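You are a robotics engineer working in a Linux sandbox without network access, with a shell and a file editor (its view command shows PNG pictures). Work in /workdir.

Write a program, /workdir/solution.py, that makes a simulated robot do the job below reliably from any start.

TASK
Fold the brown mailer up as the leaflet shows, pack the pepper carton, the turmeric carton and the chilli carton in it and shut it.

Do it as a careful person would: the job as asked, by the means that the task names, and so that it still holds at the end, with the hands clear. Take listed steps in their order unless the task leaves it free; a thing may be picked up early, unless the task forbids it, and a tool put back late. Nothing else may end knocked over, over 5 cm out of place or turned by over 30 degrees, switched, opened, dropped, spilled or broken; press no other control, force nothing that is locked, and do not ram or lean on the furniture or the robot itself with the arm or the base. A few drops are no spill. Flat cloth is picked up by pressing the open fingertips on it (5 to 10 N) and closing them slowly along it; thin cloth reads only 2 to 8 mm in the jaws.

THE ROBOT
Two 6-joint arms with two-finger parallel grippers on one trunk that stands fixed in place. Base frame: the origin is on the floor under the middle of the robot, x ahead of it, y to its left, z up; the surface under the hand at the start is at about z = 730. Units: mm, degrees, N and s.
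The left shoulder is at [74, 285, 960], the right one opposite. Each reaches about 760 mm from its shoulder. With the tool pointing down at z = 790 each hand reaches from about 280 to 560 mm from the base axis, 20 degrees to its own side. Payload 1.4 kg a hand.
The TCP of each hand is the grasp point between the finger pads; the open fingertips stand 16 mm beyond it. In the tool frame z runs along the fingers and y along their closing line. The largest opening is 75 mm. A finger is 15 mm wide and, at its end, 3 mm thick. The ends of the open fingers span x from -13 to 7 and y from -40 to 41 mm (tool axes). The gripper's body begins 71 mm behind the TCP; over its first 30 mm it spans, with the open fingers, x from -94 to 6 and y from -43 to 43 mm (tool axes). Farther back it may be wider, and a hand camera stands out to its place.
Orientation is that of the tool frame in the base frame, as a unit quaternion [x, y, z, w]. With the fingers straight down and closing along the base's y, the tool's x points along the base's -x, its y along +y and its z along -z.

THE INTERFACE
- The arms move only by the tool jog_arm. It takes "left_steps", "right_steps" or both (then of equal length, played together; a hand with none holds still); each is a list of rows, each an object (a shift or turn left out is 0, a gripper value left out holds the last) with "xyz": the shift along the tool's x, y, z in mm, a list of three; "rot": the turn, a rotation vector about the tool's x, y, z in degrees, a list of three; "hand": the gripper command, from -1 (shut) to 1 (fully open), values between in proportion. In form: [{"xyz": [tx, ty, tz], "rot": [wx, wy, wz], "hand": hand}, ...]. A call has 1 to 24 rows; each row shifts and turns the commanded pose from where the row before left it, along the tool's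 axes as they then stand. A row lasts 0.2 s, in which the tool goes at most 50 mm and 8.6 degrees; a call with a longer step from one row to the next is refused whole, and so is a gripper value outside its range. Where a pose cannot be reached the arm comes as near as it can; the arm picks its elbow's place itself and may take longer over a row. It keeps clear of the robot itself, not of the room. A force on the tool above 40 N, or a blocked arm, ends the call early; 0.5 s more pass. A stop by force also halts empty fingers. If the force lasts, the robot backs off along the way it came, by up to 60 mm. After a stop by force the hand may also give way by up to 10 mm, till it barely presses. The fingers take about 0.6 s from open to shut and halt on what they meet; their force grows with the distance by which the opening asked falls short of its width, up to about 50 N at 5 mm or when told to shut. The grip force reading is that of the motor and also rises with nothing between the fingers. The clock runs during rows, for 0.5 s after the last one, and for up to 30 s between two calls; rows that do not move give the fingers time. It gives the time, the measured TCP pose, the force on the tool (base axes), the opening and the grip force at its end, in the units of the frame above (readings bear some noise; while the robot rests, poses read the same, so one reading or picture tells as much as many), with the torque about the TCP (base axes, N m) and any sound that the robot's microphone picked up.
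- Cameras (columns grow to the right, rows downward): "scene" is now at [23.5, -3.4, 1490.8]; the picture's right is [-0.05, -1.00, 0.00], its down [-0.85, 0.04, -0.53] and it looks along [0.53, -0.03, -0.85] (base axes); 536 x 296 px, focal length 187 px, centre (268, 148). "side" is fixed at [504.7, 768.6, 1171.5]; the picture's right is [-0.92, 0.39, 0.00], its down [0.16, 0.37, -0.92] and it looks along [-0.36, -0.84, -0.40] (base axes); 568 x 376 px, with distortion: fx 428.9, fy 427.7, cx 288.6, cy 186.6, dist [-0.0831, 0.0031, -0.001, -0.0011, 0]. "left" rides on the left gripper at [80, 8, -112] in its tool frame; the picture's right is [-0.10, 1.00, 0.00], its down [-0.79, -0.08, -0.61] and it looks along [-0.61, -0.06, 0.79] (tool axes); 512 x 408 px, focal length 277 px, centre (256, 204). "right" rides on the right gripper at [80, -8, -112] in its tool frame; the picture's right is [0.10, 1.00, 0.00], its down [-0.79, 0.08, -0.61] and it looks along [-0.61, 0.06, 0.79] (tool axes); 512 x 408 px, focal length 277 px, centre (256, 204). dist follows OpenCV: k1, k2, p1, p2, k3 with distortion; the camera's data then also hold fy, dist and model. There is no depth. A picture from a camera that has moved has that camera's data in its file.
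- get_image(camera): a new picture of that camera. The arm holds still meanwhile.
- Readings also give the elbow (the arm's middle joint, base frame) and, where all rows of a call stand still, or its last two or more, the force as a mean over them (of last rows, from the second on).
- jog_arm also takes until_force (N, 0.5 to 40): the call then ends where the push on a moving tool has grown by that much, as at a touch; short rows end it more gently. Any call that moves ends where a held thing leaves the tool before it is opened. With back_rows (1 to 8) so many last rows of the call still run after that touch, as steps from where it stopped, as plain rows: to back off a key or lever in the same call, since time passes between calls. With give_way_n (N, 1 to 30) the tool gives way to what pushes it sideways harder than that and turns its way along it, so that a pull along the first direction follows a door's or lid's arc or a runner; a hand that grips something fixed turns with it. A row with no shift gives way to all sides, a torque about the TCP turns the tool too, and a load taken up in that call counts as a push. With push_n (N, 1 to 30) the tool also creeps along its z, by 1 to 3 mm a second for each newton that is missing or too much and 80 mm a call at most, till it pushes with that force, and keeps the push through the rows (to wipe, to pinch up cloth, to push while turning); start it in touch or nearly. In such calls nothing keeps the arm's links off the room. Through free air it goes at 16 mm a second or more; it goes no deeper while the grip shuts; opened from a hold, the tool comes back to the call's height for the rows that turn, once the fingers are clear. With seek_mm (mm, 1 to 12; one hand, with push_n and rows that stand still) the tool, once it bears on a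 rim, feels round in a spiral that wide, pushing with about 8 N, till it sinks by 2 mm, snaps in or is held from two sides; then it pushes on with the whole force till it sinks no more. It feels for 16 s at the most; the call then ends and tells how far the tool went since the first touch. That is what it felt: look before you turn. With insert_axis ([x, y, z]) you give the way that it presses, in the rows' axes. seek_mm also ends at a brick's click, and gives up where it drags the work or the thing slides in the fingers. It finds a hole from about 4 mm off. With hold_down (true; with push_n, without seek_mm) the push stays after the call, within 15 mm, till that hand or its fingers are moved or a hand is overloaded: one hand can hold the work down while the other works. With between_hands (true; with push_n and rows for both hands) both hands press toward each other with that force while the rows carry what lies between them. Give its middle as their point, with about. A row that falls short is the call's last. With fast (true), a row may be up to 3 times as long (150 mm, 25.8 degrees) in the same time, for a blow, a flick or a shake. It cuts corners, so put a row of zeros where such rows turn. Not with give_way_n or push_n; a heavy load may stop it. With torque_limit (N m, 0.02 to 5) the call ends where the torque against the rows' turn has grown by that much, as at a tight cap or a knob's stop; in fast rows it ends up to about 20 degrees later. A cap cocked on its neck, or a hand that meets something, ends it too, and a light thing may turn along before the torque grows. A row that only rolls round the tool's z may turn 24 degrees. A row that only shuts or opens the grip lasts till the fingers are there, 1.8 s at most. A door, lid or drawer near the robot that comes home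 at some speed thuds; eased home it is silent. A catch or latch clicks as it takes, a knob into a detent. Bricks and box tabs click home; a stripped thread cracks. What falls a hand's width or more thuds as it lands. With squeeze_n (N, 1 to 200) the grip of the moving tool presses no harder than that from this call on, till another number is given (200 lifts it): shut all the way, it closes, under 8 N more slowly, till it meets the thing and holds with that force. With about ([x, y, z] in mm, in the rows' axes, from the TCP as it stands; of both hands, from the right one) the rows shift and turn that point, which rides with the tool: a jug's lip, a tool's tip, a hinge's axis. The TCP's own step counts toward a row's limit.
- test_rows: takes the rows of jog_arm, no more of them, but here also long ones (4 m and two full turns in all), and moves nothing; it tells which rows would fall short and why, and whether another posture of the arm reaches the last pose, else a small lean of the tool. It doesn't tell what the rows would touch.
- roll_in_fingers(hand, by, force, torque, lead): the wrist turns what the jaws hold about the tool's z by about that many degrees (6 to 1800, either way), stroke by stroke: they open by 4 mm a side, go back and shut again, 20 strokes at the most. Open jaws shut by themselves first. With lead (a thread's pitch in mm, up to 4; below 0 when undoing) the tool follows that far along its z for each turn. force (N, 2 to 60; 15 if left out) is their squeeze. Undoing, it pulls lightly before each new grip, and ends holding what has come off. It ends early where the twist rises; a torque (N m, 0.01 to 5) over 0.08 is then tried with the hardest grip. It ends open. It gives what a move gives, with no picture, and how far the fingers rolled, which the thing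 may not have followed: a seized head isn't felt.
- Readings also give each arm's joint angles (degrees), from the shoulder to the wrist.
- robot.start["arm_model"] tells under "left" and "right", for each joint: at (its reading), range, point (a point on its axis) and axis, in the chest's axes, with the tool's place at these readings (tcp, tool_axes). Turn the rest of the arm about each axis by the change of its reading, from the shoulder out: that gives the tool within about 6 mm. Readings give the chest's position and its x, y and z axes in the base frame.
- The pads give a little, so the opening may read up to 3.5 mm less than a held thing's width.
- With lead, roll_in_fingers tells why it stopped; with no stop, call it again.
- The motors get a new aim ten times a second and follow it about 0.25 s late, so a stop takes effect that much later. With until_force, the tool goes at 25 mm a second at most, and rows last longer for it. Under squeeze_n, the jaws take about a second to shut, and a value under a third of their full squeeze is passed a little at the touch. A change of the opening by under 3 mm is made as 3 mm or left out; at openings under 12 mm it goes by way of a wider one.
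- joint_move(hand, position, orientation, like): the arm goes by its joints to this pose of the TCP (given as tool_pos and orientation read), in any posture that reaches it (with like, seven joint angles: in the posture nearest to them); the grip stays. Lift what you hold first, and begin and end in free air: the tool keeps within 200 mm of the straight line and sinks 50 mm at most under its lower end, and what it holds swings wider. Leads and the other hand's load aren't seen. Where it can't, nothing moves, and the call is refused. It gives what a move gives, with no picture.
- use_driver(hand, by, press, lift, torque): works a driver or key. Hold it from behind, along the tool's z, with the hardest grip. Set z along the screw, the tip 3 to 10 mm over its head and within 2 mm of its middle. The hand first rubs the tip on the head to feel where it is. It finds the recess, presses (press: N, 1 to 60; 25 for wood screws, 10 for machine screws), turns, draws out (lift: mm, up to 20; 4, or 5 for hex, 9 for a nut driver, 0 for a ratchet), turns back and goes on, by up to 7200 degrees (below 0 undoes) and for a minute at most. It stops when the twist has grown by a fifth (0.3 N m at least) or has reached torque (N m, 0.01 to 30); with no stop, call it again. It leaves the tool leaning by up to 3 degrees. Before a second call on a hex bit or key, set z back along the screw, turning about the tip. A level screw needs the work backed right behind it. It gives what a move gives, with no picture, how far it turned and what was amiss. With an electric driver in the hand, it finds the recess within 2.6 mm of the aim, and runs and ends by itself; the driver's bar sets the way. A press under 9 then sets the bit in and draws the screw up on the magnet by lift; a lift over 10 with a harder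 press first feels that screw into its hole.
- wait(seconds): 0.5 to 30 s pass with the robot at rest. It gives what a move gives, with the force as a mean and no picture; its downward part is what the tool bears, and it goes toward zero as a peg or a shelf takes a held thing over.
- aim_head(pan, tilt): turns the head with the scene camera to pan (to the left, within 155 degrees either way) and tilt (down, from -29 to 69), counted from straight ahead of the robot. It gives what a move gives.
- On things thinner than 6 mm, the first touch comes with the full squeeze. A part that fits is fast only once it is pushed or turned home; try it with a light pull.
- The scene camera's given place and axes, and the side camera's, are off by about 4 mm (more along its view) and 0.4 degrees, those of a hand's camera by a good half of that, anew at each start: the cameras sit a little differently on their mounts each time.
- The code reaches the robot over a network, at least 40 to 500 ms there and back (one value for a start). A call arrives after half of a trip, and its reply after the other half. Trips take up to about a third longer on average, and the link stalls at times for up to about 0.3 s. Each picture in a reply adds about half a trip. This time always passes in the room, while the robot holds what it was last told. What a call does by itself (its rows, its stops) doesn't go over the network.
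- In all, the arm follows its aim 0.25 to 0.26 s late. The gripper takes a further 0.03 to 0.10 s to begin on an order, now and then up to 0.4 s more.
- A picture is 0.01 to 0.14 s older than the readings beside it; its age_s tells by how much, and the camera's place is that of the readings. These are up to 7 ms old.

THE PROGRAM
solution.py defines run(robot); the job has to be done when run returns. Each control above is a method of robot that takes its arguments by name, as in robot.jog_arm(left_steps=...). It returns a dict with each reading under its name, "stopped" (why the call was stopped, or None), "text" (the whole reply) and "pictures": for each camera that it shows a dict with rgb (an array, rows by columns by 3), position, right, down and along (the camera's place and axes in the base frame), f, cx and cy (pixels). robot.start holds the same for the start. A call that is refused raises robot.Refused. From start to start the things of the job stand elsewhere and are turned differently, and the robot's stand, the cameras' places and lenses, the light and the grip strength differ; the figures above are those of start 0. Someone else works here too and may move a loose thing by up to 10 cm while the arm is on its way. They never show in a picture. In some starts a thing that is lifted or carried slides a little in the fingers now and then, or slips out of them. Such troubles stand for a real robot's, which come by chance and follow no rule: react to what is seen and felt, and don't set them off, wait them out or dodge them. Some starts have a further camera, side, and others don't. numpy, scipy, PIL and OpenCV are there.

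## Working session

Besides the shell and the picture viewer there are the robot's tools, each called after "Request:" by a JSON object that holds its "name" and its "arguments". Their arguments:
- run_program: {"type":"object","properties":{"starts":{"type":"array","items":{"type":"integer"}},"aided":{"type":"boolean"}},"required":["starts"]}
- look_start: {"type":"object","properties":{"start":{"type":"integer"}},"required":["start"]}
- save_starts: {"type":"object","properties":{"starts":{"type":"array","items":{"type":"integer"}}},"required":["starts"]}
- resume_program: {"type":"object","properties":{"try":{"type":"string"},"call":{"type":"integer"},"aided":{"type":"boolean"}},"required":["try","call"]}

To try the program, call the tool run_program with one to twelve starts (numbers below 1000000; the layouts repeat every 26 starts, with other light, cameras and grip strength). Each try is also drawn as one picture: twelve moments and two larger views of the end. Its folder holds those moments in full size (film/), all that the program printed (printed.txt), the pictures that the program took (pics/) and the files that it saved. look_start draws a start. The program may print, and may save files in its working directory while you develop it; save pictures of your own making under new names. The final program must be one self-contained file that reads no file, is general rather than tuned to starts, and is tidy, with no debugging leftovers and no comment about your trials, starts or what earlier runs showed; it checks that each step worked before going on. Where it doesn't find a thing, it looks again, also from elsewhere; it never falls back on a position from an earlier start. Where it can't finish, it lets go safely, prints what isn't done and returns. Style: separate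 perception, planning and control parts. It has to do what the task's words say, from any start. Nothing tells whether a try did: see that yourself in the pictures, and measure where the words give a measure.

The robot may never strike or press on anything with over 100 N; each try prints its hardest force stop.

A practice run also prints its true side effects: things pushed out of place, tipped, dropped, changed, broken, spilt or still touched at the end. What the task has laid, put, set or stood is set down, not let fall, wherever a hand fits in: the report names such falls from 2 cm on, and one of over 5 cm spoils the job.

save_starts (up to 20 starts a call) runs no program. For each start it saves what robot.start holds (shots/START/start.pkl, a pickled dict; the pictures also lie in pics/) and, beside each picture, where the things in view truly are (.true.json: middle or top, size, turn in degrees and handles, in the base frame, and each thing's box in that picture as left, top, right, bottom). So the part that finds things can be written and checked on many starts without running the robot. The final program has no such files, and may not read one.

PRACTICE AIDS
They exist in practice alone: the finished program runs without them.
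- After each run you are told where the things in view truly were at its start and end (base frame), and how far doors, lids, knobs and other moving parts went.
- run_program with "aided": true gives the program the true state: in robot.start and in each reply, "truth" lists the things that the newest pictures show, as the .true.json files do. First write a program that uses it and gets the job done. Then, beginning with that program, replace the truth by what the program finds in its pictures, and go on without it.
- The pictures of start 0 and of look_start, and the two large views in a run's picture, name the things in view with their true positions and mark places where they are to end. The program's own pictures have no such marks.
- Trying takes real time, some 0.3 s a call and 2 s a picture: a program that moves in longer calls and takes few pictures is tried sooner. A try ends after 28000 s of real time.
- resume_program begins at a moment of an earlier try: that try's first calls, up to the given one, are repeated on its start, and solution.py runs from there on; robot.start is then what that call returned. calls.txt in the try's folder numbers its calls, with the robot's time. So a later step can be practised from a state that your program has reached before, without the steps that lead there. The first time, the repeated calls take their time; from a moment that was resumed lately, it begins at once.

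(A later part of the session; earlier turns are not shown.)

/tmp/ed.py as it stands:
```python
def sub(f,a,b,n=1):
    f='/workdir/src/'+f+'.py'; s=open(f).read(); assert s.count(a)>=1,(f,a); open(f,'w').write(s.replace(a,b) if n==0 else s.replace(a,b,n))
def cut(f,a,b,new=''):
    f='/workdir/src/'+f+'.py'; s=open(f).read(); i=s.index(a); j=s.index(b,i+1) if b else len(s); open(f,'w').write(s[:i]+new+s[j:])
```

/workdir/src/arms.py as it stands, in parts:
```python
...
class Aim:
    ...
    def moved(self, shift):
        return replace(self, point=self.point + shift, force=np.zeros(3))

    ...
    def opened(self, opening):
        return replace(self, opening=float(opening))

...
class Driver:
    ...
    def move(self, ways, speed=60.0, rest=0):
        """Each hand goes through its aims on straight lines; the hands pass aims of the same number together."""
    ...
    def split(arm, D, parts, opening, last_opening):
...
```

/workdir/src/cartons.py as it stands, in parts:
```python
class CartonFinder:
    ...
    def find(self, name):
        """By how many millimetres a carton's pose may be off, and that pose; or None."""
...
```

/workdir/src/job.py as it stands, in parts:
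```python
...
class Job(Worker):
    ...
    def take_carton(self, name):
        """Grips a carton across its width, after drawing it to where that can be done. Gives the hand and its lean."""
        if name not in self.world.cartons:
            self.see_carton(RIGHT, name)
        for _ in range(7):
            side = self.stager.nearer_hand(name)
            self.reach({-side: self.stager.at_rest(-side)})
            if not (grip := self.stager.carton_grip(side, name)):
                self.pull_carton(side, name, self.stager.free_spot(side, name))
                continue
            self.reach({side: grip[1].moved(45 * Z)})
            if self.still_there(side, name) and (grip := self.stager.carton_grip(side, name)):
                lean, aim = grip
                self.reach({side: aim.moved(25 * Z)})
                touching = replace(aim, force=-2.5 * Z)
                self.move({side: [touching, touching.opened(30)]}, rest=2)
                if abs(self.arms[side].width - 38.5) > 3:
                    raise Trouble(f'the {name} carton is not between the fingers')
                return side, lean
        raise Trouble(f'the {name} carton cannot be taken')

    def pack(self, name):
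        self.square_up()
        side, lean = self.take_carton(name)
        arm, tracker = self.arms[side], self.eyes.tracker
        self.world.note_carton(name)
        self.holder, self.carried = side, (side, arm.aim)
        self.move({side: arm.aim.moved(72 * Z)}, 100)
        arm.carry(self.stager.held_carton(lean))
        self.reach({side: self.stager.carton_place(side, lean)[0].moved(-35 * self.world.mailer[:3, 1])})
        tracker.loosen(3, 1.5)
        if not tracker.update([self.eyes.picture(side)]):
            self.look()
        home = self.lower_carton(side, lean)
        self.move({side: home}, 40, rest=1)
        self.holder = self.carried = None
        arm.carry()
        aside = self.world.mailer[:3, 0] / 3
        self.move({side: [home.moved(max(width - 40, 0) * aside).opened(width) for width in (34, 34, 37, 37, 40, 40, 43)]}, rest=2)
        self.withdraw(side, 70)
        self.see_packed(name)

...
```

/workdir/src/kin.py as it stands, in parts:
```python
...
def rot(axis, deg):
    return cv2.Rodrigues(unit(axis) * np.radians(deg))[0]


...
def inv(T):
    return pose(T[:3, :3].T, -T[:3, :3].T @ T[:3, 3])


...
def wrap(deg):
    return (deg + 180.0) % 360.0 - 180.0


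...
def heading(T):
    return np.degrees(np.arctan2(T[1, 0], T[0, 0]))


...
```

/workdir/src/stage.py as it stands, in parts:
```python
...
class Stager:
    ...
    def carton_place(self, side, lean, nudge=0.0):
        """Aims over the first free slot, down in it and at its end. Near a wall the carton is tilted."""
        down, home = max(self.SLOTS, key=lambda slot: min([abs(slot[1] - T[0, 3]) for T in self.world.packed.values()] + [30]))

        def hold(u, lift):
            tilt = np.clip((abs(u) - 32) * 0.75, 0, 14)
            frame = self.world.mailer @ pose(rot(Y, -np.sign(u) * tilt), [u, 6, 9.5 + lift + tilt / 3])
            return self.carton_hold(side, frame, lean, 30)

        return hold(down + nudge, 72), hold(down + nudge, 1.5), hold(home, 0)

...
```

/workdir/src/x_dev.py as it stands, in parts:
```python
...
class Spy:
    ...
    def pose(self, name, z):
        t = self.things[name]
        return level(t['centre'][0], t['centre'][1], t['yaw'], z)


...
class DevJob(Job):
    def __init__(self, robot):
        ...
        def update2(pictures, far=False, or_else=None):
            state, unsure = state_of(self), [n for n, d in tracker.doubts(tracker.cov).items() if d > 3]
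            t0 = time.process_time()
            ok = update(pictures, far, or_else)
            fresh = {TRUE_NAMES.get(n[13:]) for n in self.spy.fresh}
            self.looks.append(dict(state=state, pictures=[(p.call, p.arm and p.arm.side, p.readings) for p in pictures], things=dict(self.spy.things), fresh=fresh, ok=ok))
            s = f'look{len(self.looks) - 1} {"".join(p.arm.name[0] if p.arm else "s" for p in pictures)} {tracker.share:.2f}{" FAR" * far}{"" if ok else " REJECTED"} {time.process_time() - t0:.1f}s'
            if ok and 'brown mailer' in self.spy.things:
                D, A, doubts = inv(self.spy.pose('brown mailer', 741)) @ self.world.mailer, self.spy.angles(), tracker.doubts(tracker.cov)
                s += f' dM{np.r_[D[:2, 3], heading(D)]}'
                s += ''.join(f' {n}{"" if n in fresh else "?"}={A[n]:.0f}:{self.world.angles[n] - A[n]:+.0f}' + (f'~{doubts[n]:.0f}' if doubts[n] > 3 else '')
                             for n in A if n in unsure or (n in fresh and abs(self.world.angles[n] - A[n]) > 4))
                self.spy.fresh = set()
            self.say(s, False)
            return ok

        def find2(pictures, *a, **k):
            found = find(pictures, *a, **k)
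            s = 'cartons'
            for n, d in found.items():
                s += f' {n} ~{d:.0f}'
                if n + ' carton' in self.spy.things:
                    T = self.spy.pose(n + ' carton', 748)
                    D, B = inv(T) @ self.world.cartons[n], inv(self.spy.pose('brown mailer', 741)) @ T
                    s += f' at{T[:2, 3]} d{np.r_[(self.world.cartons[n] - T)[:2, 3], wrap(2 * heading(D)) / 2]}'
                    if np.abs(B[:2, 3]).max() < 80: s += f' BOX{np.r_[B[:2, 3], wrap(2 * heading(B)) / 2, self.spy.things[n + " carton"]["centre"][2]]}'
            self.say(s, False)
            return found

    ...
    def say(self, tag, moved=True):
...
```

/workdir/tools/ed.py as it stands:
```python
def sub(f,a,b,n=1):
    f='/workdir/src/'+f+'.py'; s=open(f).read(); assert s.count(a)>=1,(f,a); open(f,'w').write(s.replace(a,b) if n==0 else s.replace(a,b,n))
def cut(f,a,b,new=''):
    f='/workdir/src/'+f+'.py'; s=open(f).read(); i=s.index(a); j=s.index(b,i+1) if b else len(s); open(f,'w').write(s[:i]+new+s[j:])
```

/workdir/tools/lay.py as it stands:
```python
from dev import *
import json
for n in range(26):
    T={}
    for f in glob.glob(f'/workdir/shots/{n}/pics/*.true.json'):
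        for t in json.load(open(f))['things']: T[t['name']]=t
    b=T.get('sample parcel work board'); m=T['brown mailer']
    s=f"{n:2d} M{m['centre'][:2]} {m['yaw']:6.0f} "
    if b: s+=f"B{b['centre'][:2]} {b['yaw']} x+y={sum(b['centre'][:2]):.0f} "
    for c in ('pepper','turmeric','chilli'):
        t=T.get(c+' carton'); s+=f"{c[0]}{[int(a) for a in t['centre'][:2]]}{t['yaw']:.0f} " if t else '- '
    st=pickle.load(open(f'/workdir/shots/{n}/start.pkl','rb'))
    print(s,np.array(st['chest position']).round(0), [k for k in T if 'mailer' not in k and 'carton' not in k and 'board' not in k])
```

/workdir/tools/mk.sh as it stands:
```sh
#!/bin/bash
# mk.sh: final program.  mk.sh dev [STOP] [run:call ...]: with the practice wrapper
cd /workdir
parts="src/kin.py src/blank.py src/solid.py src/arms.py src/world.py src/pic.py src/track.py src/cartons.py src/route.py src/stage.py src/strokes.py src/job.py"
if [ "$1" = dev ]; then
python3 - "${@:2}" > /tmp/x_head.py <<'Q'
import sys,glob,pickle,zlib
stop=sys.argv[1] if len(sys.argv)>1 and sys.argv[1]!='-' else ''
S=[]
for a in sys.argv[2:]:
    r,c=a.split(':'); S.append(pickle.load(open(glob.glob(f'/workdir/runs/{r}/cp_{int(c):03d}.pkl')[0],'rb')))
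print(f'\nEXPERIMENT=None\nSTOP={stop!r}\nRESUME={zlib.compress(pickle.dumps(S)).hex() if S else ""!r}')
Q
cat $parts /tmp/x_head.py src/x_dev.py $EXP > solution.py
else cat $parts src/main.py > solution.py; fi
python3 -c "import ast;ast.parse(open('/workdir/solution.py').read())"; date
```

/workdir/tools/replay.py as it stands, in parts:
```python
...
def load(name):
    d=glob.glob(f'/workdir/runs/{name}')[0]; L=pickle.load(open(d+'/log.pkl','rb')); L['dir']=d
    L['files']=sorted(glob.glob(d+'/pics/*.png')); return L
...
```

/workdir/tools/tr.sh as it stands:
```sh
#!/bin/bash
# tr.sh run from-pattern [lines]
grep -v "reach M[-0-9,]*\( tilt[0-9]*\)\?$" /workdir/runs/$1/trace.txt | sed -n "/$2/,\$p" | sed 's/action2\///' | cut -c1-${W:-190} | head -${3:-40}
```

```bash
cd /workdir; cat src/route.py; cat src/solid.py
```

```text
class Router:
    """Finds ways through free air, past the things on the board and the other arm."""
    ROOM = 14.0

    def __init__(self, arms, world):
        self.arms, self.world = arms, world

    def clearance(self, solids, things, other):
        """How far an arm is from the board and the things on it, and from the rest of the robot."""
        points, radii = solids.beads()
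        room = min((self.world.headroom(points) - radii).min(), solids.distances(things).min(initial=99))
        return np.array([room, min((part.distances(points) - radii).min() for part in (TRUNK, other)) - 6])

    def steps(self, arm, stations):
        """Joint angles and openings along straight lines in joint space, a row apart."""
        path = []
        for (q0, w0), (q1, w1) in zip(stations, stations[1:]):
            poses = [arm.kin.fk(q0 + (q1 - q0) * t) for t in np.linspace(0, 1, 5)]
            D = [inv(a) @ b for a, b in zip(poses, poses[1:])]
            rows = max(max(np.linalg.norm(d[:3, 3]) / 36, np.linalg.norm(rotvec(d[:3, :3])) / 8.0) for d in D) * 4
            rows = max(1, int(np.ceil(max(rows, np.abs(q1 - q0).max() / 12, abs(w1 - w0) / 25))))
            path += [(q0 + (q1 - q0) * t, w0 + (w1 - w0) * t) for t in np.arange(1, rows + 1) / rows]
        return path

    def candidates(self, arm, goal):
        start = arm.aim.moved(np.zeros(3))
        for height in (0, 45, 80, 125, 175, 235):
            for aside in (0, 70, 150):
                vias = []
                for aim in (start, goal):
                    lift = max(0.0, BOARD_Z + height - aim.point[2])
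                    vias.append([aim.moved(lift * Z), aim.moved(lift * Z - arm.side * aside * Y)][:2 if aside else 1])
                stations = [(arm.solve(a), a.opening) for a in [start] + vias[0] + vias[1][::-1] + [goal]]
                stations = stations[:1] + [s for s in stations[1:-1] if arm.kin.margin(s[0]) > 1] + stations[-1:]
                stations = [s for k, s in enumerate(stations) if k == 0 or np.abs(s[0] - stations[k - 1][0]).max() > 0.01 or s[1] != stations[k - 1][1]]
                yield self.steps(arm, stations) or stations

    def way(self, side, goal, other_aim):
        """The shortest free path of one arm to an aim, and how far its clearance falls short."""
        arm, mate = self.arms[side], self.arms[-side]
        if arm.margin(goal) < 0:
            raise NoWay(f'the {arm.name} hand does not reach {goal.point.round()}')
        things, other = self.world.obstacles(), mate.solids(mate.solve(other_aim), other_aim.opening)
        gap = lambda q, w: self.clearance(arm.solids(q, w), things, other)
        first = (arm.solve(arm.aim.moved(np.zeros(3))), arm.aim.opening)
        last = (arm.solve(goal), goal.opening)
        ends = [(first[0], gap(*first)), (last[0], np.maximum(gap(*last), [-99, 8]))]
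        needed = lambda q: np.minimum(self.ROOM, np.minimum(*[g - 1 + 0.5 * np.abs(q - end).max() for end, g in ends]))
        best = None
        for path in sorted(self.candidates(arm, goal), key=len):
            short = 0.0
            for (q0, w0), (q1, w1) in zip([first] + path, path):
                short = max([short] + [max(needed(q) - gap(q, max(w0, w1))) for q in ((q0 + q1) / 2, q1)])
                if best and short >= best[1]:
                    break
            if best is None or short < best[1]:
                best = (path, short)
            if short <= 0:
                break
        return best

    def together(self, paths):
        """Whether both arms keep apart when they run their paths at once."""
        at = lambda s, k: self.arms[s].solids(*paths[s][min(k, len(paths[s]) - 1)])
        gaps = []
        for k in range(max(map(len, paths.values()))):
            points, radii = at(LEFT, k).beads()
            gaps.append((at(RIGHT, k).distances(points) - radii).min())
        return min(gaps) > min(30.0, gaps[0] - 1, gaps[-1] - 1)

    def plan(self, goals):
        """A list of moves, each with the paths of one arm or both."""
        if len(goals) == 1:
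            (side, goal), = goals.items()
            options = [{side: self.way(side, goal, self.arms[-side].aim)}]
        else:
            options = []
            for s in goals:
                options.append({s: self.way(s, goals[s], self.arms[-s].aim), -s: self.way(-s, goals[-s], goals[s])})
                if max(short for _, short in options[-1].values()) <= 0:
                    break
        worst = lambda option: max(short for _, short in option.values())
        option = min(options, key=worst)
        if worst(option) > self.ROOM - 4:
            raise NoWay(f'no free way ({worst(option):.0f} mm short)')
        paths = {s: path for s, (path, _) in option.items()}
        return [paths] if len(paths) == 2 and self.together(paths) else [{s: p} for s, p in paths.items()]


def block(x, y, z, radius=0.0):
    """A box with rounded edges: (frame, half sizes of its core, radius)."""
    lo, hi = np.sort(np.array([x, y, z], float), axis=1).T
    return pose(np.eye(3), (lo + hi) / 2), (hi - lo) / 2 - radius, radius


def capsule(a, b, radius):
    a, b = np.asarray(a, float), np.asarray(b, float)
    z = unit(b - a)
    x = unit(np.cross(z, [0.3, 0.5, 0.8]))
    return pose(np.column_stack([x, np.cross(z, x), z]), (a + b) / 2), np.array([0, 0, np.linalg.norm(b - a) / 2]), radius


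class Solids:
    """A set of rounded boxes."""

    def __init__(self, frames, halves, radii):
        self.frames, self.halves, self.radii = np.array(frames), np.array(halves), np.array(radii)
        grids = []
        for half, radius in zip(self.halves, self.radii):
            ticks = [np.linspace(-h, h, 1 + int(np.ceil(2 * h / max(25.0, radius)))) for h in half]
            grids.append(np.stack(np.meshgrid(*ticks), -1).reshape(-1, 3))
        self.owner = np.repeat(np.arange(len(grids)), [len(g) for g in grids])
        self.grid = np.concatenate(grids)

    def placed(self, frames):
        other = copy(self)
        other.frames = frames
        return other

    def distances(self, points):
        """The distance of each point from each solid, below zero inside it."""
        local = (points[None] - self.frames[:, None, :3, 3]) @ self.frames[:, :3, :3]
        out = np.abs(local) - self.halves[:, None]
        return np.linalg.norm(np.maximum(out, 0), axis=2) + np.minimum(out.max(2), 0) - self.radii[:, None]

    def beads(self):
        """Points on the cores, with the radius around each."""
        frames = self.frames[self.owner]
        return np.einsum('nij,nj->ni', frames[:, :3, :3], self.grid) + frames[:, :3, 3], self.radii[self.owner]


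class ArmShape:
    """The room that an arm takes up, with what it carries."""
    FINGER = [(16, 2, -9, 4), (2, -12, -16, 6), (-12, -24, -28, 11), (-24, -36, -44, 16), (-36, -51, -70, 23), (-51, -66, -80, 23)]

    def __init__(self, kin, side, load=()):
        self.kin = kin
        camera = np.array([80, -8 * side, -112])
        hand = [block((-94, 6), (-43, 43), (-101, -66), 4), capsule((-44, 0, -115), (-44, 0, -175), 30),
                block(*np.column_stack([camera - 13, camera + 13]), 5), capsule((-20, 0, -125), camera, 5)]
        p, a = kin.points, kin.axes
        wrist = apply(kin.home, kin.wrist)
        out = unit(p[4] - wrist)
        fingers = [block((back, 7), (0, s * thick), (z0, z1)) for z0, z1, back, thick in self.FINGER for s in (-1, 1)]
        parts = [(5, kin.home @ T, half, radius) for T, half, radius in [*fingers, *hand, *load]] + [
            (3, *capsule(wrist + 45 * out, wrist + 70 * out, 30)), (3, *capsule(p[3], wrist + 55 * out, 22)),
            (2, *capsule(p[3] - 15 * a[3], p[3] + 15 * a[3], 32)), (2, *capsule(p[2], p[3], 33))]
        self.links = [part[0] for part in parts]
        self.shut = Solids(*list(zip(*parts))[1:])
        self.spread = np.zeros_like(self.shut.frames)
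        self.spread[:len(fingers), :3, 3] = np.outer([-0.5, 0.5] * len(self.FINGER), kin.home[:3, 1])

    def solids(self, q, opening, mount):
        links = mount @ np.array(self.kin.frames(q))
        return self.shut.placed(links[self.links] @ (self.shut.frames + opening * self.spread))


TRUNK = Solids(*zip(block((-200, 162), (-430, 430), (793, 860)), *(capsule((60, y, 860), (60, y, 985), 66) for y in (-300, 300))))
```

```bash
cd /workdir; cat > /tmp/q.py <<'E'
import pickle,sys,numpy as np
np.set_printoptions(suppress=True,precision=1,linewidth=200)
run=sys.argv[1]; L=pickle.load(open(f'/workdir/runs/{run}/log.pkl','rb'))
for n in map(int,sys.argv[2:]):
    c=L['log'][n-1-L['before']]; r=c['reply']
    print('#',n,c['call'],{k:(len(v) if isinstance(v,list) else v) for k,v in c['args'].items()})
    for k,v in c['args'].items():
        if isinstance(v,list):
            for row in v[:8]: print('   ',k[:1],np.array(row.get('xyz',0)),np.array(row.get('rot',0)),row.get('hand'))
    print({k:v for k,v in r.items() if k not in('truth','shot') and not k.startswith('chest')})
E
python3 /tmp/q.py 052_start34 211 212 240; ls runs/052_start34; tail -5 runs/052_start34/printed.txt
```

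```text
# 211 jog_arm {'left_steps': 1}
    l [ 7.2  1.8 19.4] [ 0.4 -4.9  0.7] None
{'stopped': None, 'time': 403.5, 'left_tool_pos': [332.6, 399.5, 783.2], 'left_orientation': [0.204, 0.936, -0.06, 0.279], 'left_contact_force': [-1.4, -1.8, 0.1], 'left_moment': [0.0, 0.0, 0.01], 'left_gripper_width': 66.0, 'left_grasp_force': 0.1, 'left_joint angles': [-28.6, 12.4, 0.0, 144.9, 1.2, 64.1, -48.2], 'left_elbow': [126.9, 337.2, 1218.0], 'right_tool_pos': [366.7, -147.2, 889.5], 'right_orientation': [-0.236, 0.949, 0.15, 0.142], 'right_contact_force': [-0.9, 0.2, 1.4], 'right_moment': [-0.02, 0.0, -0.03], 'right_gripper_width': 74.4, 'right_grasp_force': 0.0, 'right_joint angles': [19.8, 11.4, 0.0, 113.7, 36.4, 74.7, -5.7], 'right_elbow': [127.9, -276.0, 1218.9], "left joints allow a turn about the tool's z of": [70.0, -180.0], 'head pan, tilt': [0.0, 58.1]}
# 212 jog_arm {'left_steps': 6}
    l [ 5.6 -0.7  7. ] [ 0.1  0.2 -0.1] None
    l [ 5.6 -0.6  7. ] [ 0.1  0.2 -0.1] None
    l [ 5.5 -0.6  7. ] [ 0.1  0.2 -0.1] None
    l [0. 0. 0.] [0. 0. 0.] -0.19999999999999996
    l [0. 0. 0.] [0. 0. 0.] None
    l [0. 0. 0.] [0. 0. 0.] None
{'stopped': 'stopped in row 3 (left hand): the force on the tool passed its limit at 40 N (the readings are from after the stop); the commanded pose is now the measured one', 'time': 405.1, 'left_tool_pos': [329.6, 397.1, 761.3], 'left_orientation': [0.206, 0.937, -0.061, 0.276], 'left_contact_force': [-0.2, -0.2, 1.8], 'left_moment': [0.13, -0.01, -0.02], 'left_gripper_width': 66.0, 'left_grasp_force': 0.1, 'left_joint angles': [-28.4, 17.3, 0.0, 146.3, -4.6, 64.2, -48.4], 'left_elbow': [147.0, 346.8, 1211.9], 'right_tool_pos': [366.8, -147.3, 889.6], 'right_orientation': [-0.236, 0.95, 0.149, 0.142], 'right_contact_force': [-0.2, -0.5, 0.3],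 'right_moment': [0.01, 0.01, 0.03], 'right_gripper_width': 74.4, 'right_grasp_force': 0.2, 'right_joint angles': [19.8, 11.4, 0.0, 113.7, 36.4, 74.8, -5.6], 'right_elbow': [127.9, -276.0, 1218.9], "left joints allow a turn about the tool's z of": [70.0, -180.0], 'head pan, tilt': [0.0, 58.1], 'stops so far': '1, the hardest at 40 N', 'stopped in row 3 (left hand)': 'the force on the tool passed its limit at 40 N (the readings are from after the stop); the commanded pose is now the measured one'}
# 240 jog_arm {'left_steps': 6}
    l [ 5.6 -0.6  7. ] [ 0.1  0.2 -0.1] None
    l [ 5.5 -0.6  7. ] [ 0.1  0.2 -0.1] None
    l [ 5.5 -0.6  7. ] [ 0.1  0.2 -0.1] None
    l [0. 0. 0.] [0. 0. 0.] -0.19999999999999996
    l [0. 0. 0.] [0. 0. 0.] None
    l [0. 0. 0.] [0. 0. 0.] None
{'stopped': None, 'time': 445.5, 'left_tool_pos': [330.7, 400.6, 760.3], 'left_orientation': [0.212, 0.934, -0.055, 0.282], 'left_contact_force': [-1.3, -0.4, 7.5], 'left_mean force': [-1.82, 0.1, 7.48], 'left_moment': [0.0, 0.07, 0.03], 'left_gripper_width': 36.0, 'left_grasp_force': 49.2, 'left_joint angles': [-28.9, 17.6, 0.0, 146.7, -6.1, 64.1, -49.4], 'left_elbow': [147.1, 347.9, 1211.8], 'right_tool_pos': [364.3, -149.9, 889.5], 'right_orientation': [-0.234, 0.95, 0.146, 0.143], 'right_contact_force': [0.9, -0.4, 0.2], 'right_mean force': [-0.21, -0.11, 0.63], 'right_moment': [-0.03, 0.02, -0.03], 'right_gripper_width': 74.4, 'right_grasp_force': 0.0, 'right_joint angles': [19.7, 10.6, 0.0, 114.7, 36.1, 75.1, -5.5], 'right_elbow': [125.0, -277.2, 1219.0], "left joints allow a turn about the tool's z of": [70.0, -180.0], 'head pan, tilt': [0.0, 58.1], 'stops so far': '2, the hardest at 40 N'}
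calls.txt
cp_000.pkl
cp_011.pkl
cp_085.pkl
cp_104.pkl
cp_114.pkl
cp_129.pkl
cp_136.pkl
cp_152.pkl
cp_159.pkl
cp_184.pkl
cp_207.pkl
cp_221.pkl
cp_235.pkl
film
film.png
log.pkl
pics
printed.txt
solution.py
trace.txt
#221 416s packing the pepper carton
While packing the pepper carton: stopped in row 4 (left hand): the force on the tool passed its limit at 40 N (the readings are from after the stop); the commanded pose is now the measured one.
#235 435s packing the pepper carton
{'innerL': 91, 'topL': 88, 'outerL': 90, 'front': 90, 'fearR': 89, 'fearL': 89, 'bearL': 89, 'outerR': 90, 'wingL': -1, 'topR': 84, 'innerR': 95, 'back': 89, 'lid': -5, 'bearR': 89, 'wingR': 12, 'tuck': 0}
CRASH find2:2348 < see_packed:2143 < pack:2126 < <lambda>:1847 < action2:2390 < ensure:1822 KeyError('pepper')
```

View /workdir/runs/052_start49/film.png

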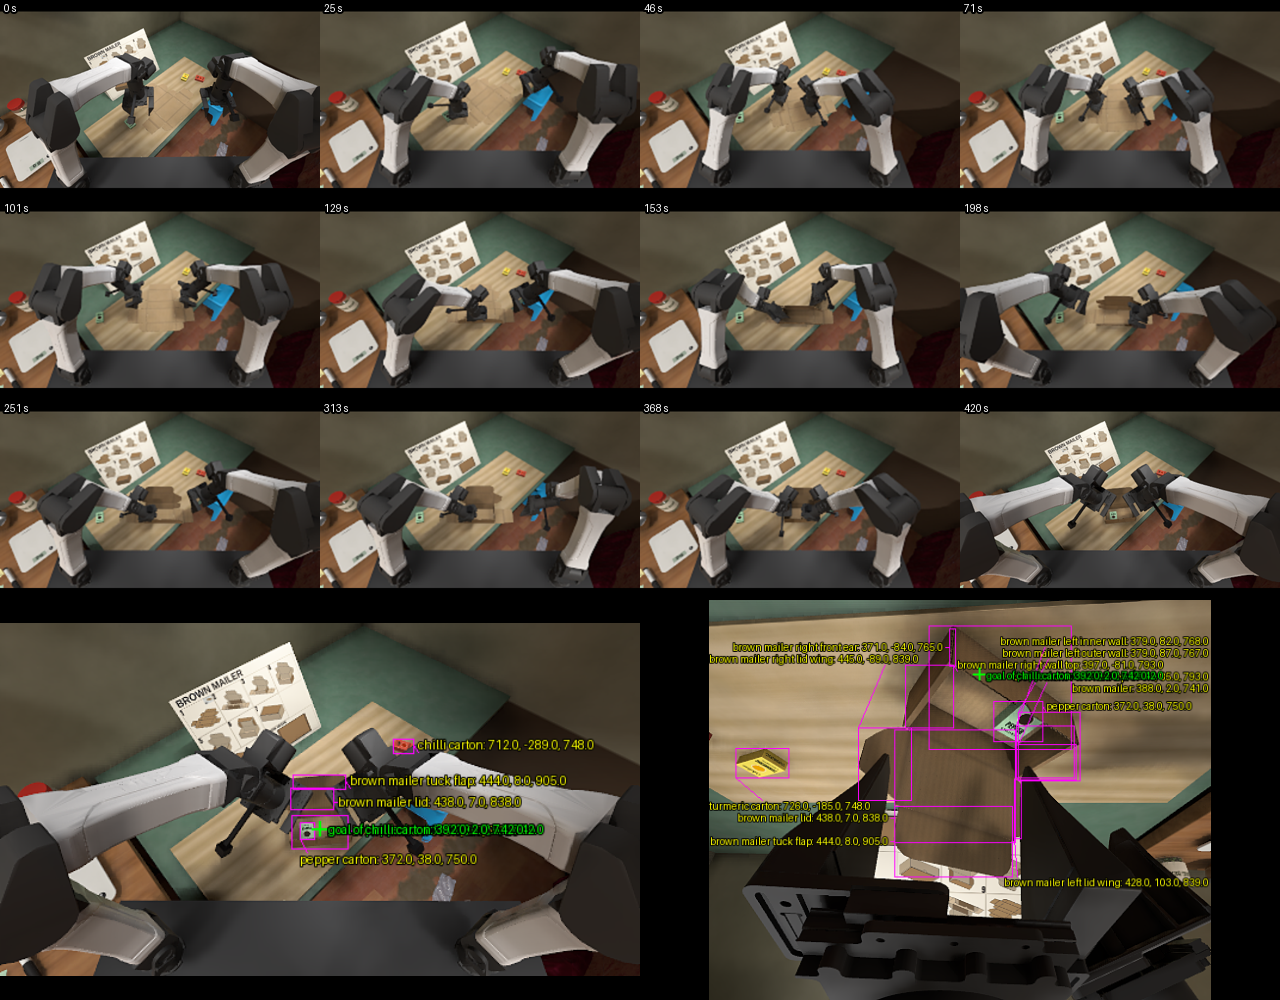

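```bash
cd /workdir; ls runs/052_start49/pics | tail -8; ls runs/052_start49/film; for s in 27 30 35 37 38 42 43 45 51; do echo "== $s"; W=220 tools/tr.sh 052_start$s "packing the pepper" 45 | grep -v look | tail -8; done
```

```text
243_left.json
243_left.png
252_right.json
252_right.png
253_left.json
253_left.png
254_scene.json
254_scene.png
00_0s.png
01_25s.png
02_46s.png
03_71s.png
04_101s.png
05_129s.png
06_153s.png
07_198s.png
08_251s.png
09_313s.png
10_368s.png
11_420s.png
== 27
#213 385s cartons pepper ~1 at[363. 230.] d[-7.8 -0.7  0.5]
#216 389s cartons pepper ~1 at[363. 230.] d[-6.5 -0.9  0.5]
#218 393s pack/take_carton M395,6,-86 |l [230 -21   4] F[-0 -0  1] w38
#219 394s pack M395,6,-86 |l [227 -17  77] F[ 1  1 -2] w38
#223 402s pack/lower_carton M395,6,-86 |l [42  3 12] F[ 3 -1  2] w38
#224 403s pack M395,6,-86 |l [47  4 12] F[-1  0  1] w38
#225 406s pack M395,5,-86 |l [48  4 12] F[-0  0 -0] w44
#226 407s withdraw/shift M395,5,-86 |l [ 36 -34  68] F[-1 -0 -2] w44
== 30
#205 371s == packing the pepper carton
#208 378s cartons pepper ~1 at[358. 348.] d[-8.  -1.3 -0.5]
#210 382s pack/take_carton M396,3,-87 |l [345 -30   5] F[-0  0 -0] w38
#211 384s pack M396,3,-87 |l [343 -25  76] F[ 1 -0 -2] w38
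#215 391s pack/lower_carton M396,3,-87 tilt3 |l [45  4 13] F[ 2 -2  0] w38
#216 392s pack M397,4,-88 tilt3 |l [49  4 12] F[ 3 -1  1] w38
#217 395s pack M401,4,-87 |l [49  4 11] F[-0  0 -0] w43
#218 397s withdraw/shift M401,4,-87 |l [ 36 -29  69] F[ 1 -0 -2] w43
== 35
#202 398s == packing the pepper carton
#205 406s cartons pepper ~1 at[367. 396.] d[-2.6  0.9  0. ]
#207 410s pack/take_carton M403,42,-87 |l [354 -31   5] F[0 1 0] w38
#208 412s pack M403,42,-87 |l [356 -28  76] F[-1  2 -2] w38
#212 420s pack/lower_carton M403,42,-87 |l [44  0 12] F[-0  1  1] w38
#213 421s pack M403,42,-87 |l [49  1 11] F[ 3 -2  1] w38
#214 425s pack M403,42,-88 |l [48  1 11] F[ 2 -2  1] w44
#215 426s withdraw/shift M403,42,-88 |l [ 36 -36  67] F[-3  2 -1] w44
== 37
#194 416s cartons pepper ~1 at[364. 206.] d[1.  4.8 0. ]
#197 422s cartons pepper ~1 at[364. 206.] d[2.2 5.7 0.8]
#199 427s pack/take_carton M385,-2,-88 |l [214 -15   3] F[0 0 3] w36
#200 429s pack M385,-2,-88 |l [213 -14  74] F[-1  0 -1] w36
#204 438s pack/lower_carton M385,-2,-88 |l [43  5 10] F[ 1 -1  0] w36
#205 440s pack M385,-2,-88 |l [47  5  9] F[ 2 -1  2] w36
#206 443s pack M385,-3,-88 |l [48  5 10] F[ 1 -1 -0] w43
#207 445s withdraw/shift M385,-3,-88 |l [ 34 -34  64] F[ 0 -0 -2] w43
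== 38
#240 419s cartons pepper ~1 at[356. 263.] d[ 0.8 -0.9  0.3]
#243 422s cartons pepper ~1 at[356. 263.] d[ 1.  -2.  -0.5]
#245 426s pack/take_carton M387,7,-87 |l [258 -26   3] F[-0 -0  1] w37
#246 428s pack M387,7,-87 |l [257 -24  74] F[ 1  1 -3] w37
#250 434s pack/lower_carton M389,6,-86 tilt4 lid=-8 |l [43  5 11] F[-1 -1  2] w37
#251 435s pack M392,8,-88 tilt2 |l [47  5 10] F[ 3 -3  2] w37
#252 438s pack M395,6,-86 tilt2 lid=-6 |l [48  5 10] F[ 3 -2  1] w43
#253 439s withdraw/shift M398,5,-85 lid=-5 |l [ 36 -25  72] F[-1  1 -2] w43
== 42
#202 398s cartons pepper ~1 at[359. 274.] d[-5.2  1.3 -0.2]
#205 404s cartons pepper ~1 at[359. 274.] d[-6.3  1.3 -1. ]
#207 409s pack/take_carton M396,4,-86 |l [268 -23   4] F[ 1 -0  2] w37
#208 410s pack M396,4,-86 |l [269 -21  76] F[-0 -0 -3] w37
#212 418s pack/lower_carton M396,4,-86 |l [42  4 14] F[0 0 1] w37
#213 419s pack M396,4,-86 |l [48  2 12] F[ 3 -2  1] w37
#214 422s pack M396,4,-86 |l [47  3 13] F[ 3 -1  1] w43
#215 424s withdraw/shift M396,4,-86 |l [ 34 -35  68] F[-1  0 -2] w43
== 43
#203 384s cartons pepper ~1 at[368. 270.] d[-2.4 -0.7  0.5]
#206 388s cartons pepper ~1 at[368. 270.] d[-2.1 -0.8 -0.2]
#208 392s pack/take_carton M378,-27,-87 |l [295   0   4] F[ 0 -2  1] w38
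#209 393s pack M378,-27,-87 |l [295   3  75] F[-1  1 -2] w38
#213 400s pack/lower_carton M378,-27,-87 tilt2 |l [42  3 12] F[-0  0  1] w38
#214 402s pack M380,-26,-87 tilt2 |l [47  3 11] F[ 3 -2  1] w38
#215 405s pack M384,-27,-86 |l [48  3 10] F[ 1 -0 -0] w43
#216 406s withdraw/shift M384,-27,-86 |l [ 34 -31  69] F[-1  1 -1] w43
== 45
#195 397s cartons pepper ~1 at[367. 258.] d[-3.8  1.7  0.5]
#198 402s cartons pepper ~1 at[367. 258.] d[-3.4  0.6 -0.2]
#200 407s pack/take_carton M382,-24,-87 |l [280 -10   3] F[-0 -1  5] w36
#201 408s pack M382,-24,-87 |l [280  -7  75] F[ 0 -1 -3] w36
#205 416s pack/lower_carton M382,-24,-87 tilt1 |l [42  2 11] F[ 0 -0  2] w36
#206 418s pack M383,-23,-88 tilt1 |l [48  3  9] F[ 2 -1  1] w36
#207 421s pack M384,-25,-87 |l [48  3  9] F[ 3 -2  1] w43
#208 423s withdraw/shift M384,-25,-87 |l [ 34 -31  68] F[ 1  1 -1] w43
== 51
#218 415s cartons pepper ~1 at[353. 277.] d[ 7.   4.1 -0.5]
#220 419s pack/take_carton M381,0,-87 |l [281 -21   3] F[-0 -2  2] w37
#221 421s pack M381,0,-87 |l [281 -19  75] F[-1  1 -3] w37
#222 425s pack/reach M381,0,-87 back=89
#225 429s pack/lower_carton M381,0,-87 |l [44  3 11] F[ 0 -0  1] w37
#226 430s pack M381,0,-87 |l [50  3 10] F[ 2 -1  1] w37
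#227 433s pack M381,-1,-88 |l [48  3 11] F[ 3 -1  1] w43
#228 434s withdraw/shift M381,-1,-88 |l [ 37 -35  66] F[ 0  1 -1] w43
```

```bash
cd /workdir; cat > /tmp/q2.py <<'E'
import pickle,sys,re,numpy as np
from scipy.spatial.transform import Rotation as Rot
for s in (27,30,34,35,37,38,42,43,45,47,49,51):
    run=f'052_start{s}'; L=pickle.load(open(f'/workdir/runs/{run}/log.pkl','rb'))
    for line in open(f'/workdir/runs/{run}/trace.txt'):
        if 'pack/lower_carton' in line:
            n=int(line.split()[0][1:]); r=L['log'][n-1]['reply']
            R=Rot.from_quat(r['left_orientation']).as_matrix()
            T={t['name']:t for c in L['log'][:n] for t in c['reply'].get('truth') or []}
            print(s,'lean %.0f'%np.degrees(np.arctan2(R[0,2],-R[2,2])), 'lid',T['brown mailer lid']['now'],'back',T['brown mailer back wall']['now'],'wingL',T['brown mailer left lid wing']['now'],line.split('M')[1][:60].strip())
E
python3 /tmp/q2.py; for s in 38; do W=200 tools/tr.sh 052_start$s "lifting the lid" 42; done
```

```text
27 lean 33 lid -5.9 back 89.3 wingL -0.8 395,6,-86 |l [42  3 12] F[ 3 -1  2] w38
30 lean 27 lid -3.6 back 89.3 wingL -0.8 396,3,-87 tilt3 |l [45  4 13] F[ 2 -2  0] w38
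34 lean 33 lid -4.9 back 89.3 wingL -0.8 400,46,-89 |l [43  2 10] F[ 0 -0  2] w36
35 lean 33 lid -3.7 back 89.2 wingL -0.8 403,42,-87 |l [44  0 12] F[-0  1  1] w38
37 lean 33 lid -4.8 back 89.3 wingL -0.8 385,-2,-88 |l [43  5 10] F[ 1 -1  0] w36
38 lean 23 lid -8.4 back 88.8 wingL -22.1 389,6,-86 tilt4 lid=-8 |l [43  5 11] F[-1 -1  2] w37
42 lean 30 lid -4.9 back 89.3 wingL -0.9 396,4,-86 |l [42  4 14] F[0 0 1] w37
43 lean 24 lid -2.9 back 89.3 wingL -0.8 378,-27,-87 tilt2 |l [42  3 12] F[-0  0  1] w38
45 lean 26 lid -4.3 back 89.3 wingL -1.0 382,-24,-87 tilt1 |l [42  2 11] F[ 0 -0  2] w36
47 lean 24 lid -6.5 back 89.3 wingL -0.9 382,-26,-87 tilt5 lid=-6 |l [43  3 13] F[ 0 -1  2] w38
49 lean 27 lid -3.5 back 89.3 wingL -0.9 391,2,-87 tilt2 |l [45  2 10] F[-1 -1  1] w38
51 lean 32 lid -3.3 back 89.4 wingL -0.8 381,0,-87 |l [44  3 11] F[ 0 -0  1] w37
#94 134s == lifting the lid
#96 142s lift_lid/pinch_wall M386,2,-86 tilt1 front=89 |l [ 41 -45  39] F[ 2 -3  1] w1
#97 143s lift_lid/pinch_wall M381,1,-90 |l [ 43 -47  38] F[-3  1  2] w1
#101 147s look24 rr 0.78 0.2s dM[-1.   1.1  0.2] fearL=-5:+5 fearR=-5:+8
#103 151s lift_lid M381,4,-90 tilt10 outerL=7 |r [ 99 151   6] F[ 1  6 -1] w0 |l [ 51 -45  47] F[-3  1  5] w1
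#104 153s lift_lid M381,8,-89 tilt4 outerL=1 front=74 wingR=2 |l [ 42 -46  80] F[ 2  1 -2] w30
#106 160s lift_lid/press M380,10,-88 back=5 wingR=10 |l [ 72 -11  -3] F[ 7 -1 18] w0
#107 160s look25 r 0.87 0.0s dM[2.9 3.5 0.5] fearL=-6:+6
#109 169s lift_lid M366,7,-96 bearL=-11 wingL=-22 back=67 wingR=19 |r [149 139  43] F[ 0  1 -1] w0
#110 170s withdraw/shift M366,11,-96 bearL=-9 back=58 |l [ 94 -10  38] F[ 0  2 -2] w0
#113 175s look26 rl 0.47 REJECTED 2.8s
#113 175s look27 rl 0.47 FAR REJECTED 6.2s
#116 186s look28 rl 0.83 2.9s dM[-0.3  1.6 -0.3] back?=58:-0 lid?=-0:+1 wingR=19:+0
#116 186s == folding the back wall up
#118 194s hold_wall/pinch_wall M365,9,-96 tilt1 bearL=-7 back=56 front=89 |l [ 56 -47  38] F[ 1 -2  1] w1
#119 195s hold_wall/pinch_wall M380,3,-91 tilt1 |l [ 45 -37  37] F[ 1 -1  2] w1
#120 196s square_up/hold_wall M380,3,-90 |l [ 58 -47  35] F[-0  2  7] w1
#124 199s look29 rr 0.85 0.1s dM[ 1.2  1.8 -1. ]
#125 201s withdraw/shift M379,3,-90 front=74 |l [ 87 -47  75] F[-0  1 -2] w40
#128 204s look30 rl 0.82 0.5s dM[ 0.9  2.5 -0.9] front=74:+1
#130 210s fold_back/press M380,3,-90 outerL=-1 |l [166  -4  -3] F[ 5 -2 27] w54
#131 214s fold_back M380,3,-90 back=131 lid=2 wingR=22 |r [52  0 57] F[-2  4 -1] w0
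#132 216s fold_back M380,2,-90 bearL=-20 back=152 front=39 lid=22 bearR=-16 wingR=18 |r [ 53 -12  25] F[ 3  1 16] w0
#134 226s fold_back M380,2,-90 fearL=-3 back=158 front=35 lid=15 bearR=-21 |r [132  80  48] F[-1  2  0] w0
#135 227s withdraw/shift M377,7,-90 |l [194  -0  37] F[-0 -0 -2] w54
#136 231s go_to_view/reach M377,7,-90 front=57 lid=7
#138 231s look31 rl 0.83 1.4s dM[ 1.4  2.6 -0.6] bearL=-21:+2 back?=158:-66 front=57:-0 lid=7:+4 bearR=-21:+2 wingR=18:-0
#138 231s == folding the ears in
#139 236s pinch_wall/reach M377,7,-90 back=93
#140 239s hold_wall/pinch_wall M379,7,-90 tilt1 back=89 front=89 |r [ 55 -45  39] F[ 0 -2  0] w1
#141 240s hold_wall/pinch_wall M382,5,-89 tilt1 |r [ 57 -41  38] F[ 0 -2  1] w1
#142 240s fold_ear/hold_wall M381,4,-90 |r [ 56 -45  36] F[ 0 -2  8] w1
#146 244s look32 ll 0.80 0.2s dM[-0.7  2.7  0.4]
#148 253s fold_ear M381,4,-90 bearL=172 back=75 |l [52 38 13] F[ 1 -1  3] w0
#149 254s fold_ear M381,4,-90 bearL=90 |l [112  -9  44] F[-1  0 -3] w0
#153 260s look33 ll 0.83 1.0s dM[-1.2  2.6  0. ] bearL=90:+1 wingL=-22:-0 back=76:-0
#153 260s == folding the ears in
#155 267s fold_ear M381,5,-89 fearL=172 |l [ 46 -37  25] F[-0  4 -1] w0
#156 269s fold_ear M381,5,-89 fearL=90 |l [ 94 -13  73] F[ 0 -1 -2] w0
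#160 273s look34 ll 0.82 0.6s dM[-0.1  1.9 -0.3] fearL=90:+1 wingL=-22:-0
#160 273s == folding the ears in
#161 276s withdraw/shift M381,5,-89 front=74 |r [ 87 -47  75] F[-0 -1 -2] w40
```

```bash
cd /workdir/tools; cat > /tmp/p.py <<'E'
from ed import *
sub('x_dev',"""                    D, B = inv(T) @ self.world.cartons[n], inv(self.spy.pose('brown mailer', 741)) @ T
                    s += f' at{T[:2, 3]} d{np.r_[(self.world.cartons[n] - T)[:2, 3], wrap(2 * heading(D)) / 2]}'""",
"""                    C = self.world.cartons[n] if n in self.world.cartons else self.world.mailer @ self.world.packed[n]
                    D, B = inv(T) @ C, inv(self.spy.pose('brown mailer', 741)) @ T
                    s += f' at{T[:2, 3]} d{np.r_[(C - T)[:2, 3], wrap(2 * heading(D)) / 2]}'""")
sub('x_dev',"""            found = find(pictures, *a, **k)
            s = 'cartons'
""","""            found = find(pictures, *a, **k)
            try:
                tell(found)
            except Exception as e:
                self.say(f'DEVERR {e!r}', False)
            return found

        def tell(found):
            s = 'cartons'
""")
sub('x_dev',"""            self.say(s, False)
            return found

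        def play2""","""            self.say(s, False)

        def play2""")
sub('job',"""self.move({side: [touching, touching.opened(30)]}, rest=2)""","""self.move({side: [aim.moved(9 * Z), aim.moved(4.5 * Z), aim, touching, touching.opened(30)]}, rest=2)""")
sub('job',"(34, 34, 37, 37, 40, 40, 43)","(34, 34, 37, 37, 41, 41, 45)")
sub('stage',"""Near a wall the carton is tilted.\"\"\"""","""

        The carton is tilted as far as it takes to keep the hand off the side walls and the lid.\"\"\"""")
sub('stage',"""            tilt = np.clip((abs(u) - 32) * 0.75, 0, 14)
            frame = self.world.mailer @ pose(rot(Y, -np.sign(u) * tilt), [u, 6, 9.5 + lift + tilt / 3])""",
"""            roll, pitch = np.clip((abs(u) - 32) * 0.75, 0, 14), max(32 - lean, 0)
            frame = self.world.mailer @ pose(rot(Y, -np.sign(u) * roll) @ rot(X, pitch), [u, 6, 9.5 + lift + roll / 3 + pitch / 2])""")
E
python3 /tmp/p.py; sed -i 's/at its end\. $/at its end./' ../src/stage.py; grep -n "def carton_place" -A 14 ../src/stage.py; cat /tmp/e1.py; cd ..; python3 tools/lay.py
```

```text
148:    def carton_place(self, side, lean, nudge=0.0):
149-        """Aims over the first free slot, down in it and at its end.
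150-
151-        The carton is tilted as far as it takes to keep the hand off the side walls and the lid."""
152-        down, home = max(self.SLOTS, key=lambda slot: min([abs(slot[1] - T[0, 3]) for T in self.world.packed.values()] + [30]))
153-
154-        def hold(u, lift):
155-            roll, pitch = np.clip((abs(u) - 32) * 0.75, 0, 14), max(32 - lean, 0)
156-            frame = self.world.mailer @ pose(rot(Y, -np.sign(u) * roll) @ rot(X, pitch), [u, 6, 9.5 + lift + roll / 3 + pitch / 2])
157-            return self.carton_hold(side, frame, lean, 30)
158-
159-        return hold(down + nudge, 72), hold(down + nudge, 1.5), hold(home, 0)
160-
161-    def drag(self, goal):
162-        """The way of the blank in one stroke towards a goal, and of the two fingertips that press on it."""
def EXPERIMENT(job):
    try:
        job.work()
    finally:
        if not job.x_mock:
            job.robot.get_image(camera='scene')
            print({k: round(v) for k, v in job.spy.angles().items()})
 0 M[237.0, -30.0]    -90 B[305.0, -30.0] -90.0 x+y=275 p[276, 310]-164 t[217, -333]-117 c[354, -392]95  [ -0.  -0. 960.] []
 1 M[401.0, 5.0]    -45 p[256, 248]-132 t[552, -187]-11 c[677, -146]-64  [  0.   0. 960.] []
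 2 M[472.0, -66.0]    -45 p[385, 172]-72 t[704, -135]-22 c[714, -325]-17  [  0.  -0. 960.] []
 3 M[472.0, -66.0]    -45 B[520.0, -18.0] -45.0 x+y=502 p[310, 218]-2 t[591, -317]116 c[670, -124]160  [  0.   0. 960.] []
 4 M[472.0, -66.0]    -45 p[397, 173]-70 t[610, -318]28 c[689, -200]-80  [ -0.  -0. 960.] []
 5 M[441.0, 36.0]    -25 B[520.0, 53.0] -45.0 x+y=573 p[313, 301]-17 t[615, -208]-98 c[750, -226]1  [ -0.  -0. 960.] []
 6 M[472.0, 5.0]    -45 B[520.0, 53.0] -45.0 x+y=573 p[269, 75]-117 t[670, -270]139 c[755, -199]-151  [  0.  -0. 960.] []
 7 M[401.0, -66.0]    -45 B[449.0, -18.0] -45.0 x+y=431 p[216, 96]106 t[538, -317]134 c[593, -133]124  [ -0.  -0. 960.] []
 8 M[472.0, 5.0]    -45 B[520.0, 53.0] -45.0 x+y=573 p[339, 243]-136 t[742, -218]161 c[639, -236]69  [  0.   0. 960.] []
 9 M[472.0, 5.0]    -45 B[520.0, 53.0] -45.0 x+y=573 p[313, 271]-69 t[637, -268]-89 c[715, -231]35  [ -0.   0. 960.] []
10 M[400.0, 29.0]   -171 B[449.0, -18.0] -45.0 x+y=431 p[184, 120]-130 t[544, -255]122 c[629, -329]107  [ -0.   0. 960.] []
11 M[435.0, -63.0]    -46 p[272, 220]31 t[694, -294]-10 c[658, -108]100  [ -0.  -0. 960.] []
12 M[401.0, 5.0]    -45 B[449.0, 53.0] -45.0 x+y=502 p[269, 255]-87 t[562, -238]147 c[467, -187]124  [ -0.   0. 960.] []
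13 M[401.0, -66.0]    -45 B[449.0, -18.0] -45.0 x+y=431 p[216, 7]-156 t[617, -248]51 c[595, -140]114  [  0.  -0. 960.] []
14 M[432.0, -94.0]    -18 B[438.0, -10.0] -45.0 x+y=428 p[230, 196]140 t[706, -233]90 c[591, -336]142  [ -0.  -0. 960.] []
15 M[366.0, -30.0]    -45 p[209, 223]76 t[601, -270]161 c[641, -203]-148  [ -0.  -0. 960.] []
16 M[401.0, 5.0]    -45 B[449.0, 53.0] -45.0 x+y=502 p[242, 271]150 t[604, -281]-44 c[632, -90]-102  [ -0.   0. 960.] []
17 M[348.0, -14.0]    -45 B[365.0, 63.0] -45.0 x+y=428 p[234, 255]75 t[630, -144]52 c[526, -233]124  [ -0.  -0. 960.] []
18 M[499.0, -104.0]    -47 B[487.0, 8.0] -45.0 x+y=495 p[331, 228]-5 t[676, -260]-31 c[768, -223]61  [  0.  -0. 960.] []
19 M[401.0, -66.0]    -45 p[339, 158]103 t[580, -308]59 c[676, -245]-128  [  0.   0. 960.] []
20 M[453.0, 17.0]    -45 B[501.0, 65.0] -45.0 x+y=566 p[248, 286]-171 t[707, -219]-176 c[738, -125]-68  [  0.   0. 960.] []
21 M[409.0, -74.0]    -45 B[457.0, -26.0] -45.0 x+y=431 p[229, 222]46 t[668, -263]-64 c[479, -267]117  [ -0.   0. 960.] []
22 M[472.0, 5.0]    -45 B[520.0, 53.0] -45.0 x+y=573 p[330, 288]-161 t[609, -233]159 c[763, -155]-72  [  0.  -0. 960.] []
23 M[472.0, -66.0]    -45 B[520.0, -18.0] -45.0 x+y=502 p[371, 169]134 t[725, -185]-118 c[712, -289]156  [  0.   0. 960.] []
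24 M[436.0, -30.0]    -45 B[484.0, 18.0] -45.0 x+y=502 p[238, 180]-33 t[572, -260]92 c[666, -293]81  [ -0.   0. 960.] []
25 M[401.0, 5.0]    -45 B[449.0, 53.0] -45.0 x+y=502 p[210, 288]-141 t[602, -138]123 c[713, -145]73  [  0.  -0. 960.] []
```

```bash
cd /workdir; EXP=/tmp/e1.py tools/mk.sh dev; (START=24 python3 tools/mock.py 2>&1 | tail -4) & (START=21 python3 tools/mock.py 2>&1 | tail -4); wait
```

```text
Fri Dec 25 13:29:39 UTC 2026
 232s fold_ears/fold_ear.1    !!rm=4j3
 236s go_to_view/reach    !!rm=2j3
ALL DONE 525.5999999999885
cpu 16
 251s fold_ears/fold_ear.1    !!rm=2j3
 255s go_to_view/reach    !!rm=3j3
ALL DONE 555.6999999999922
cpu 17
```

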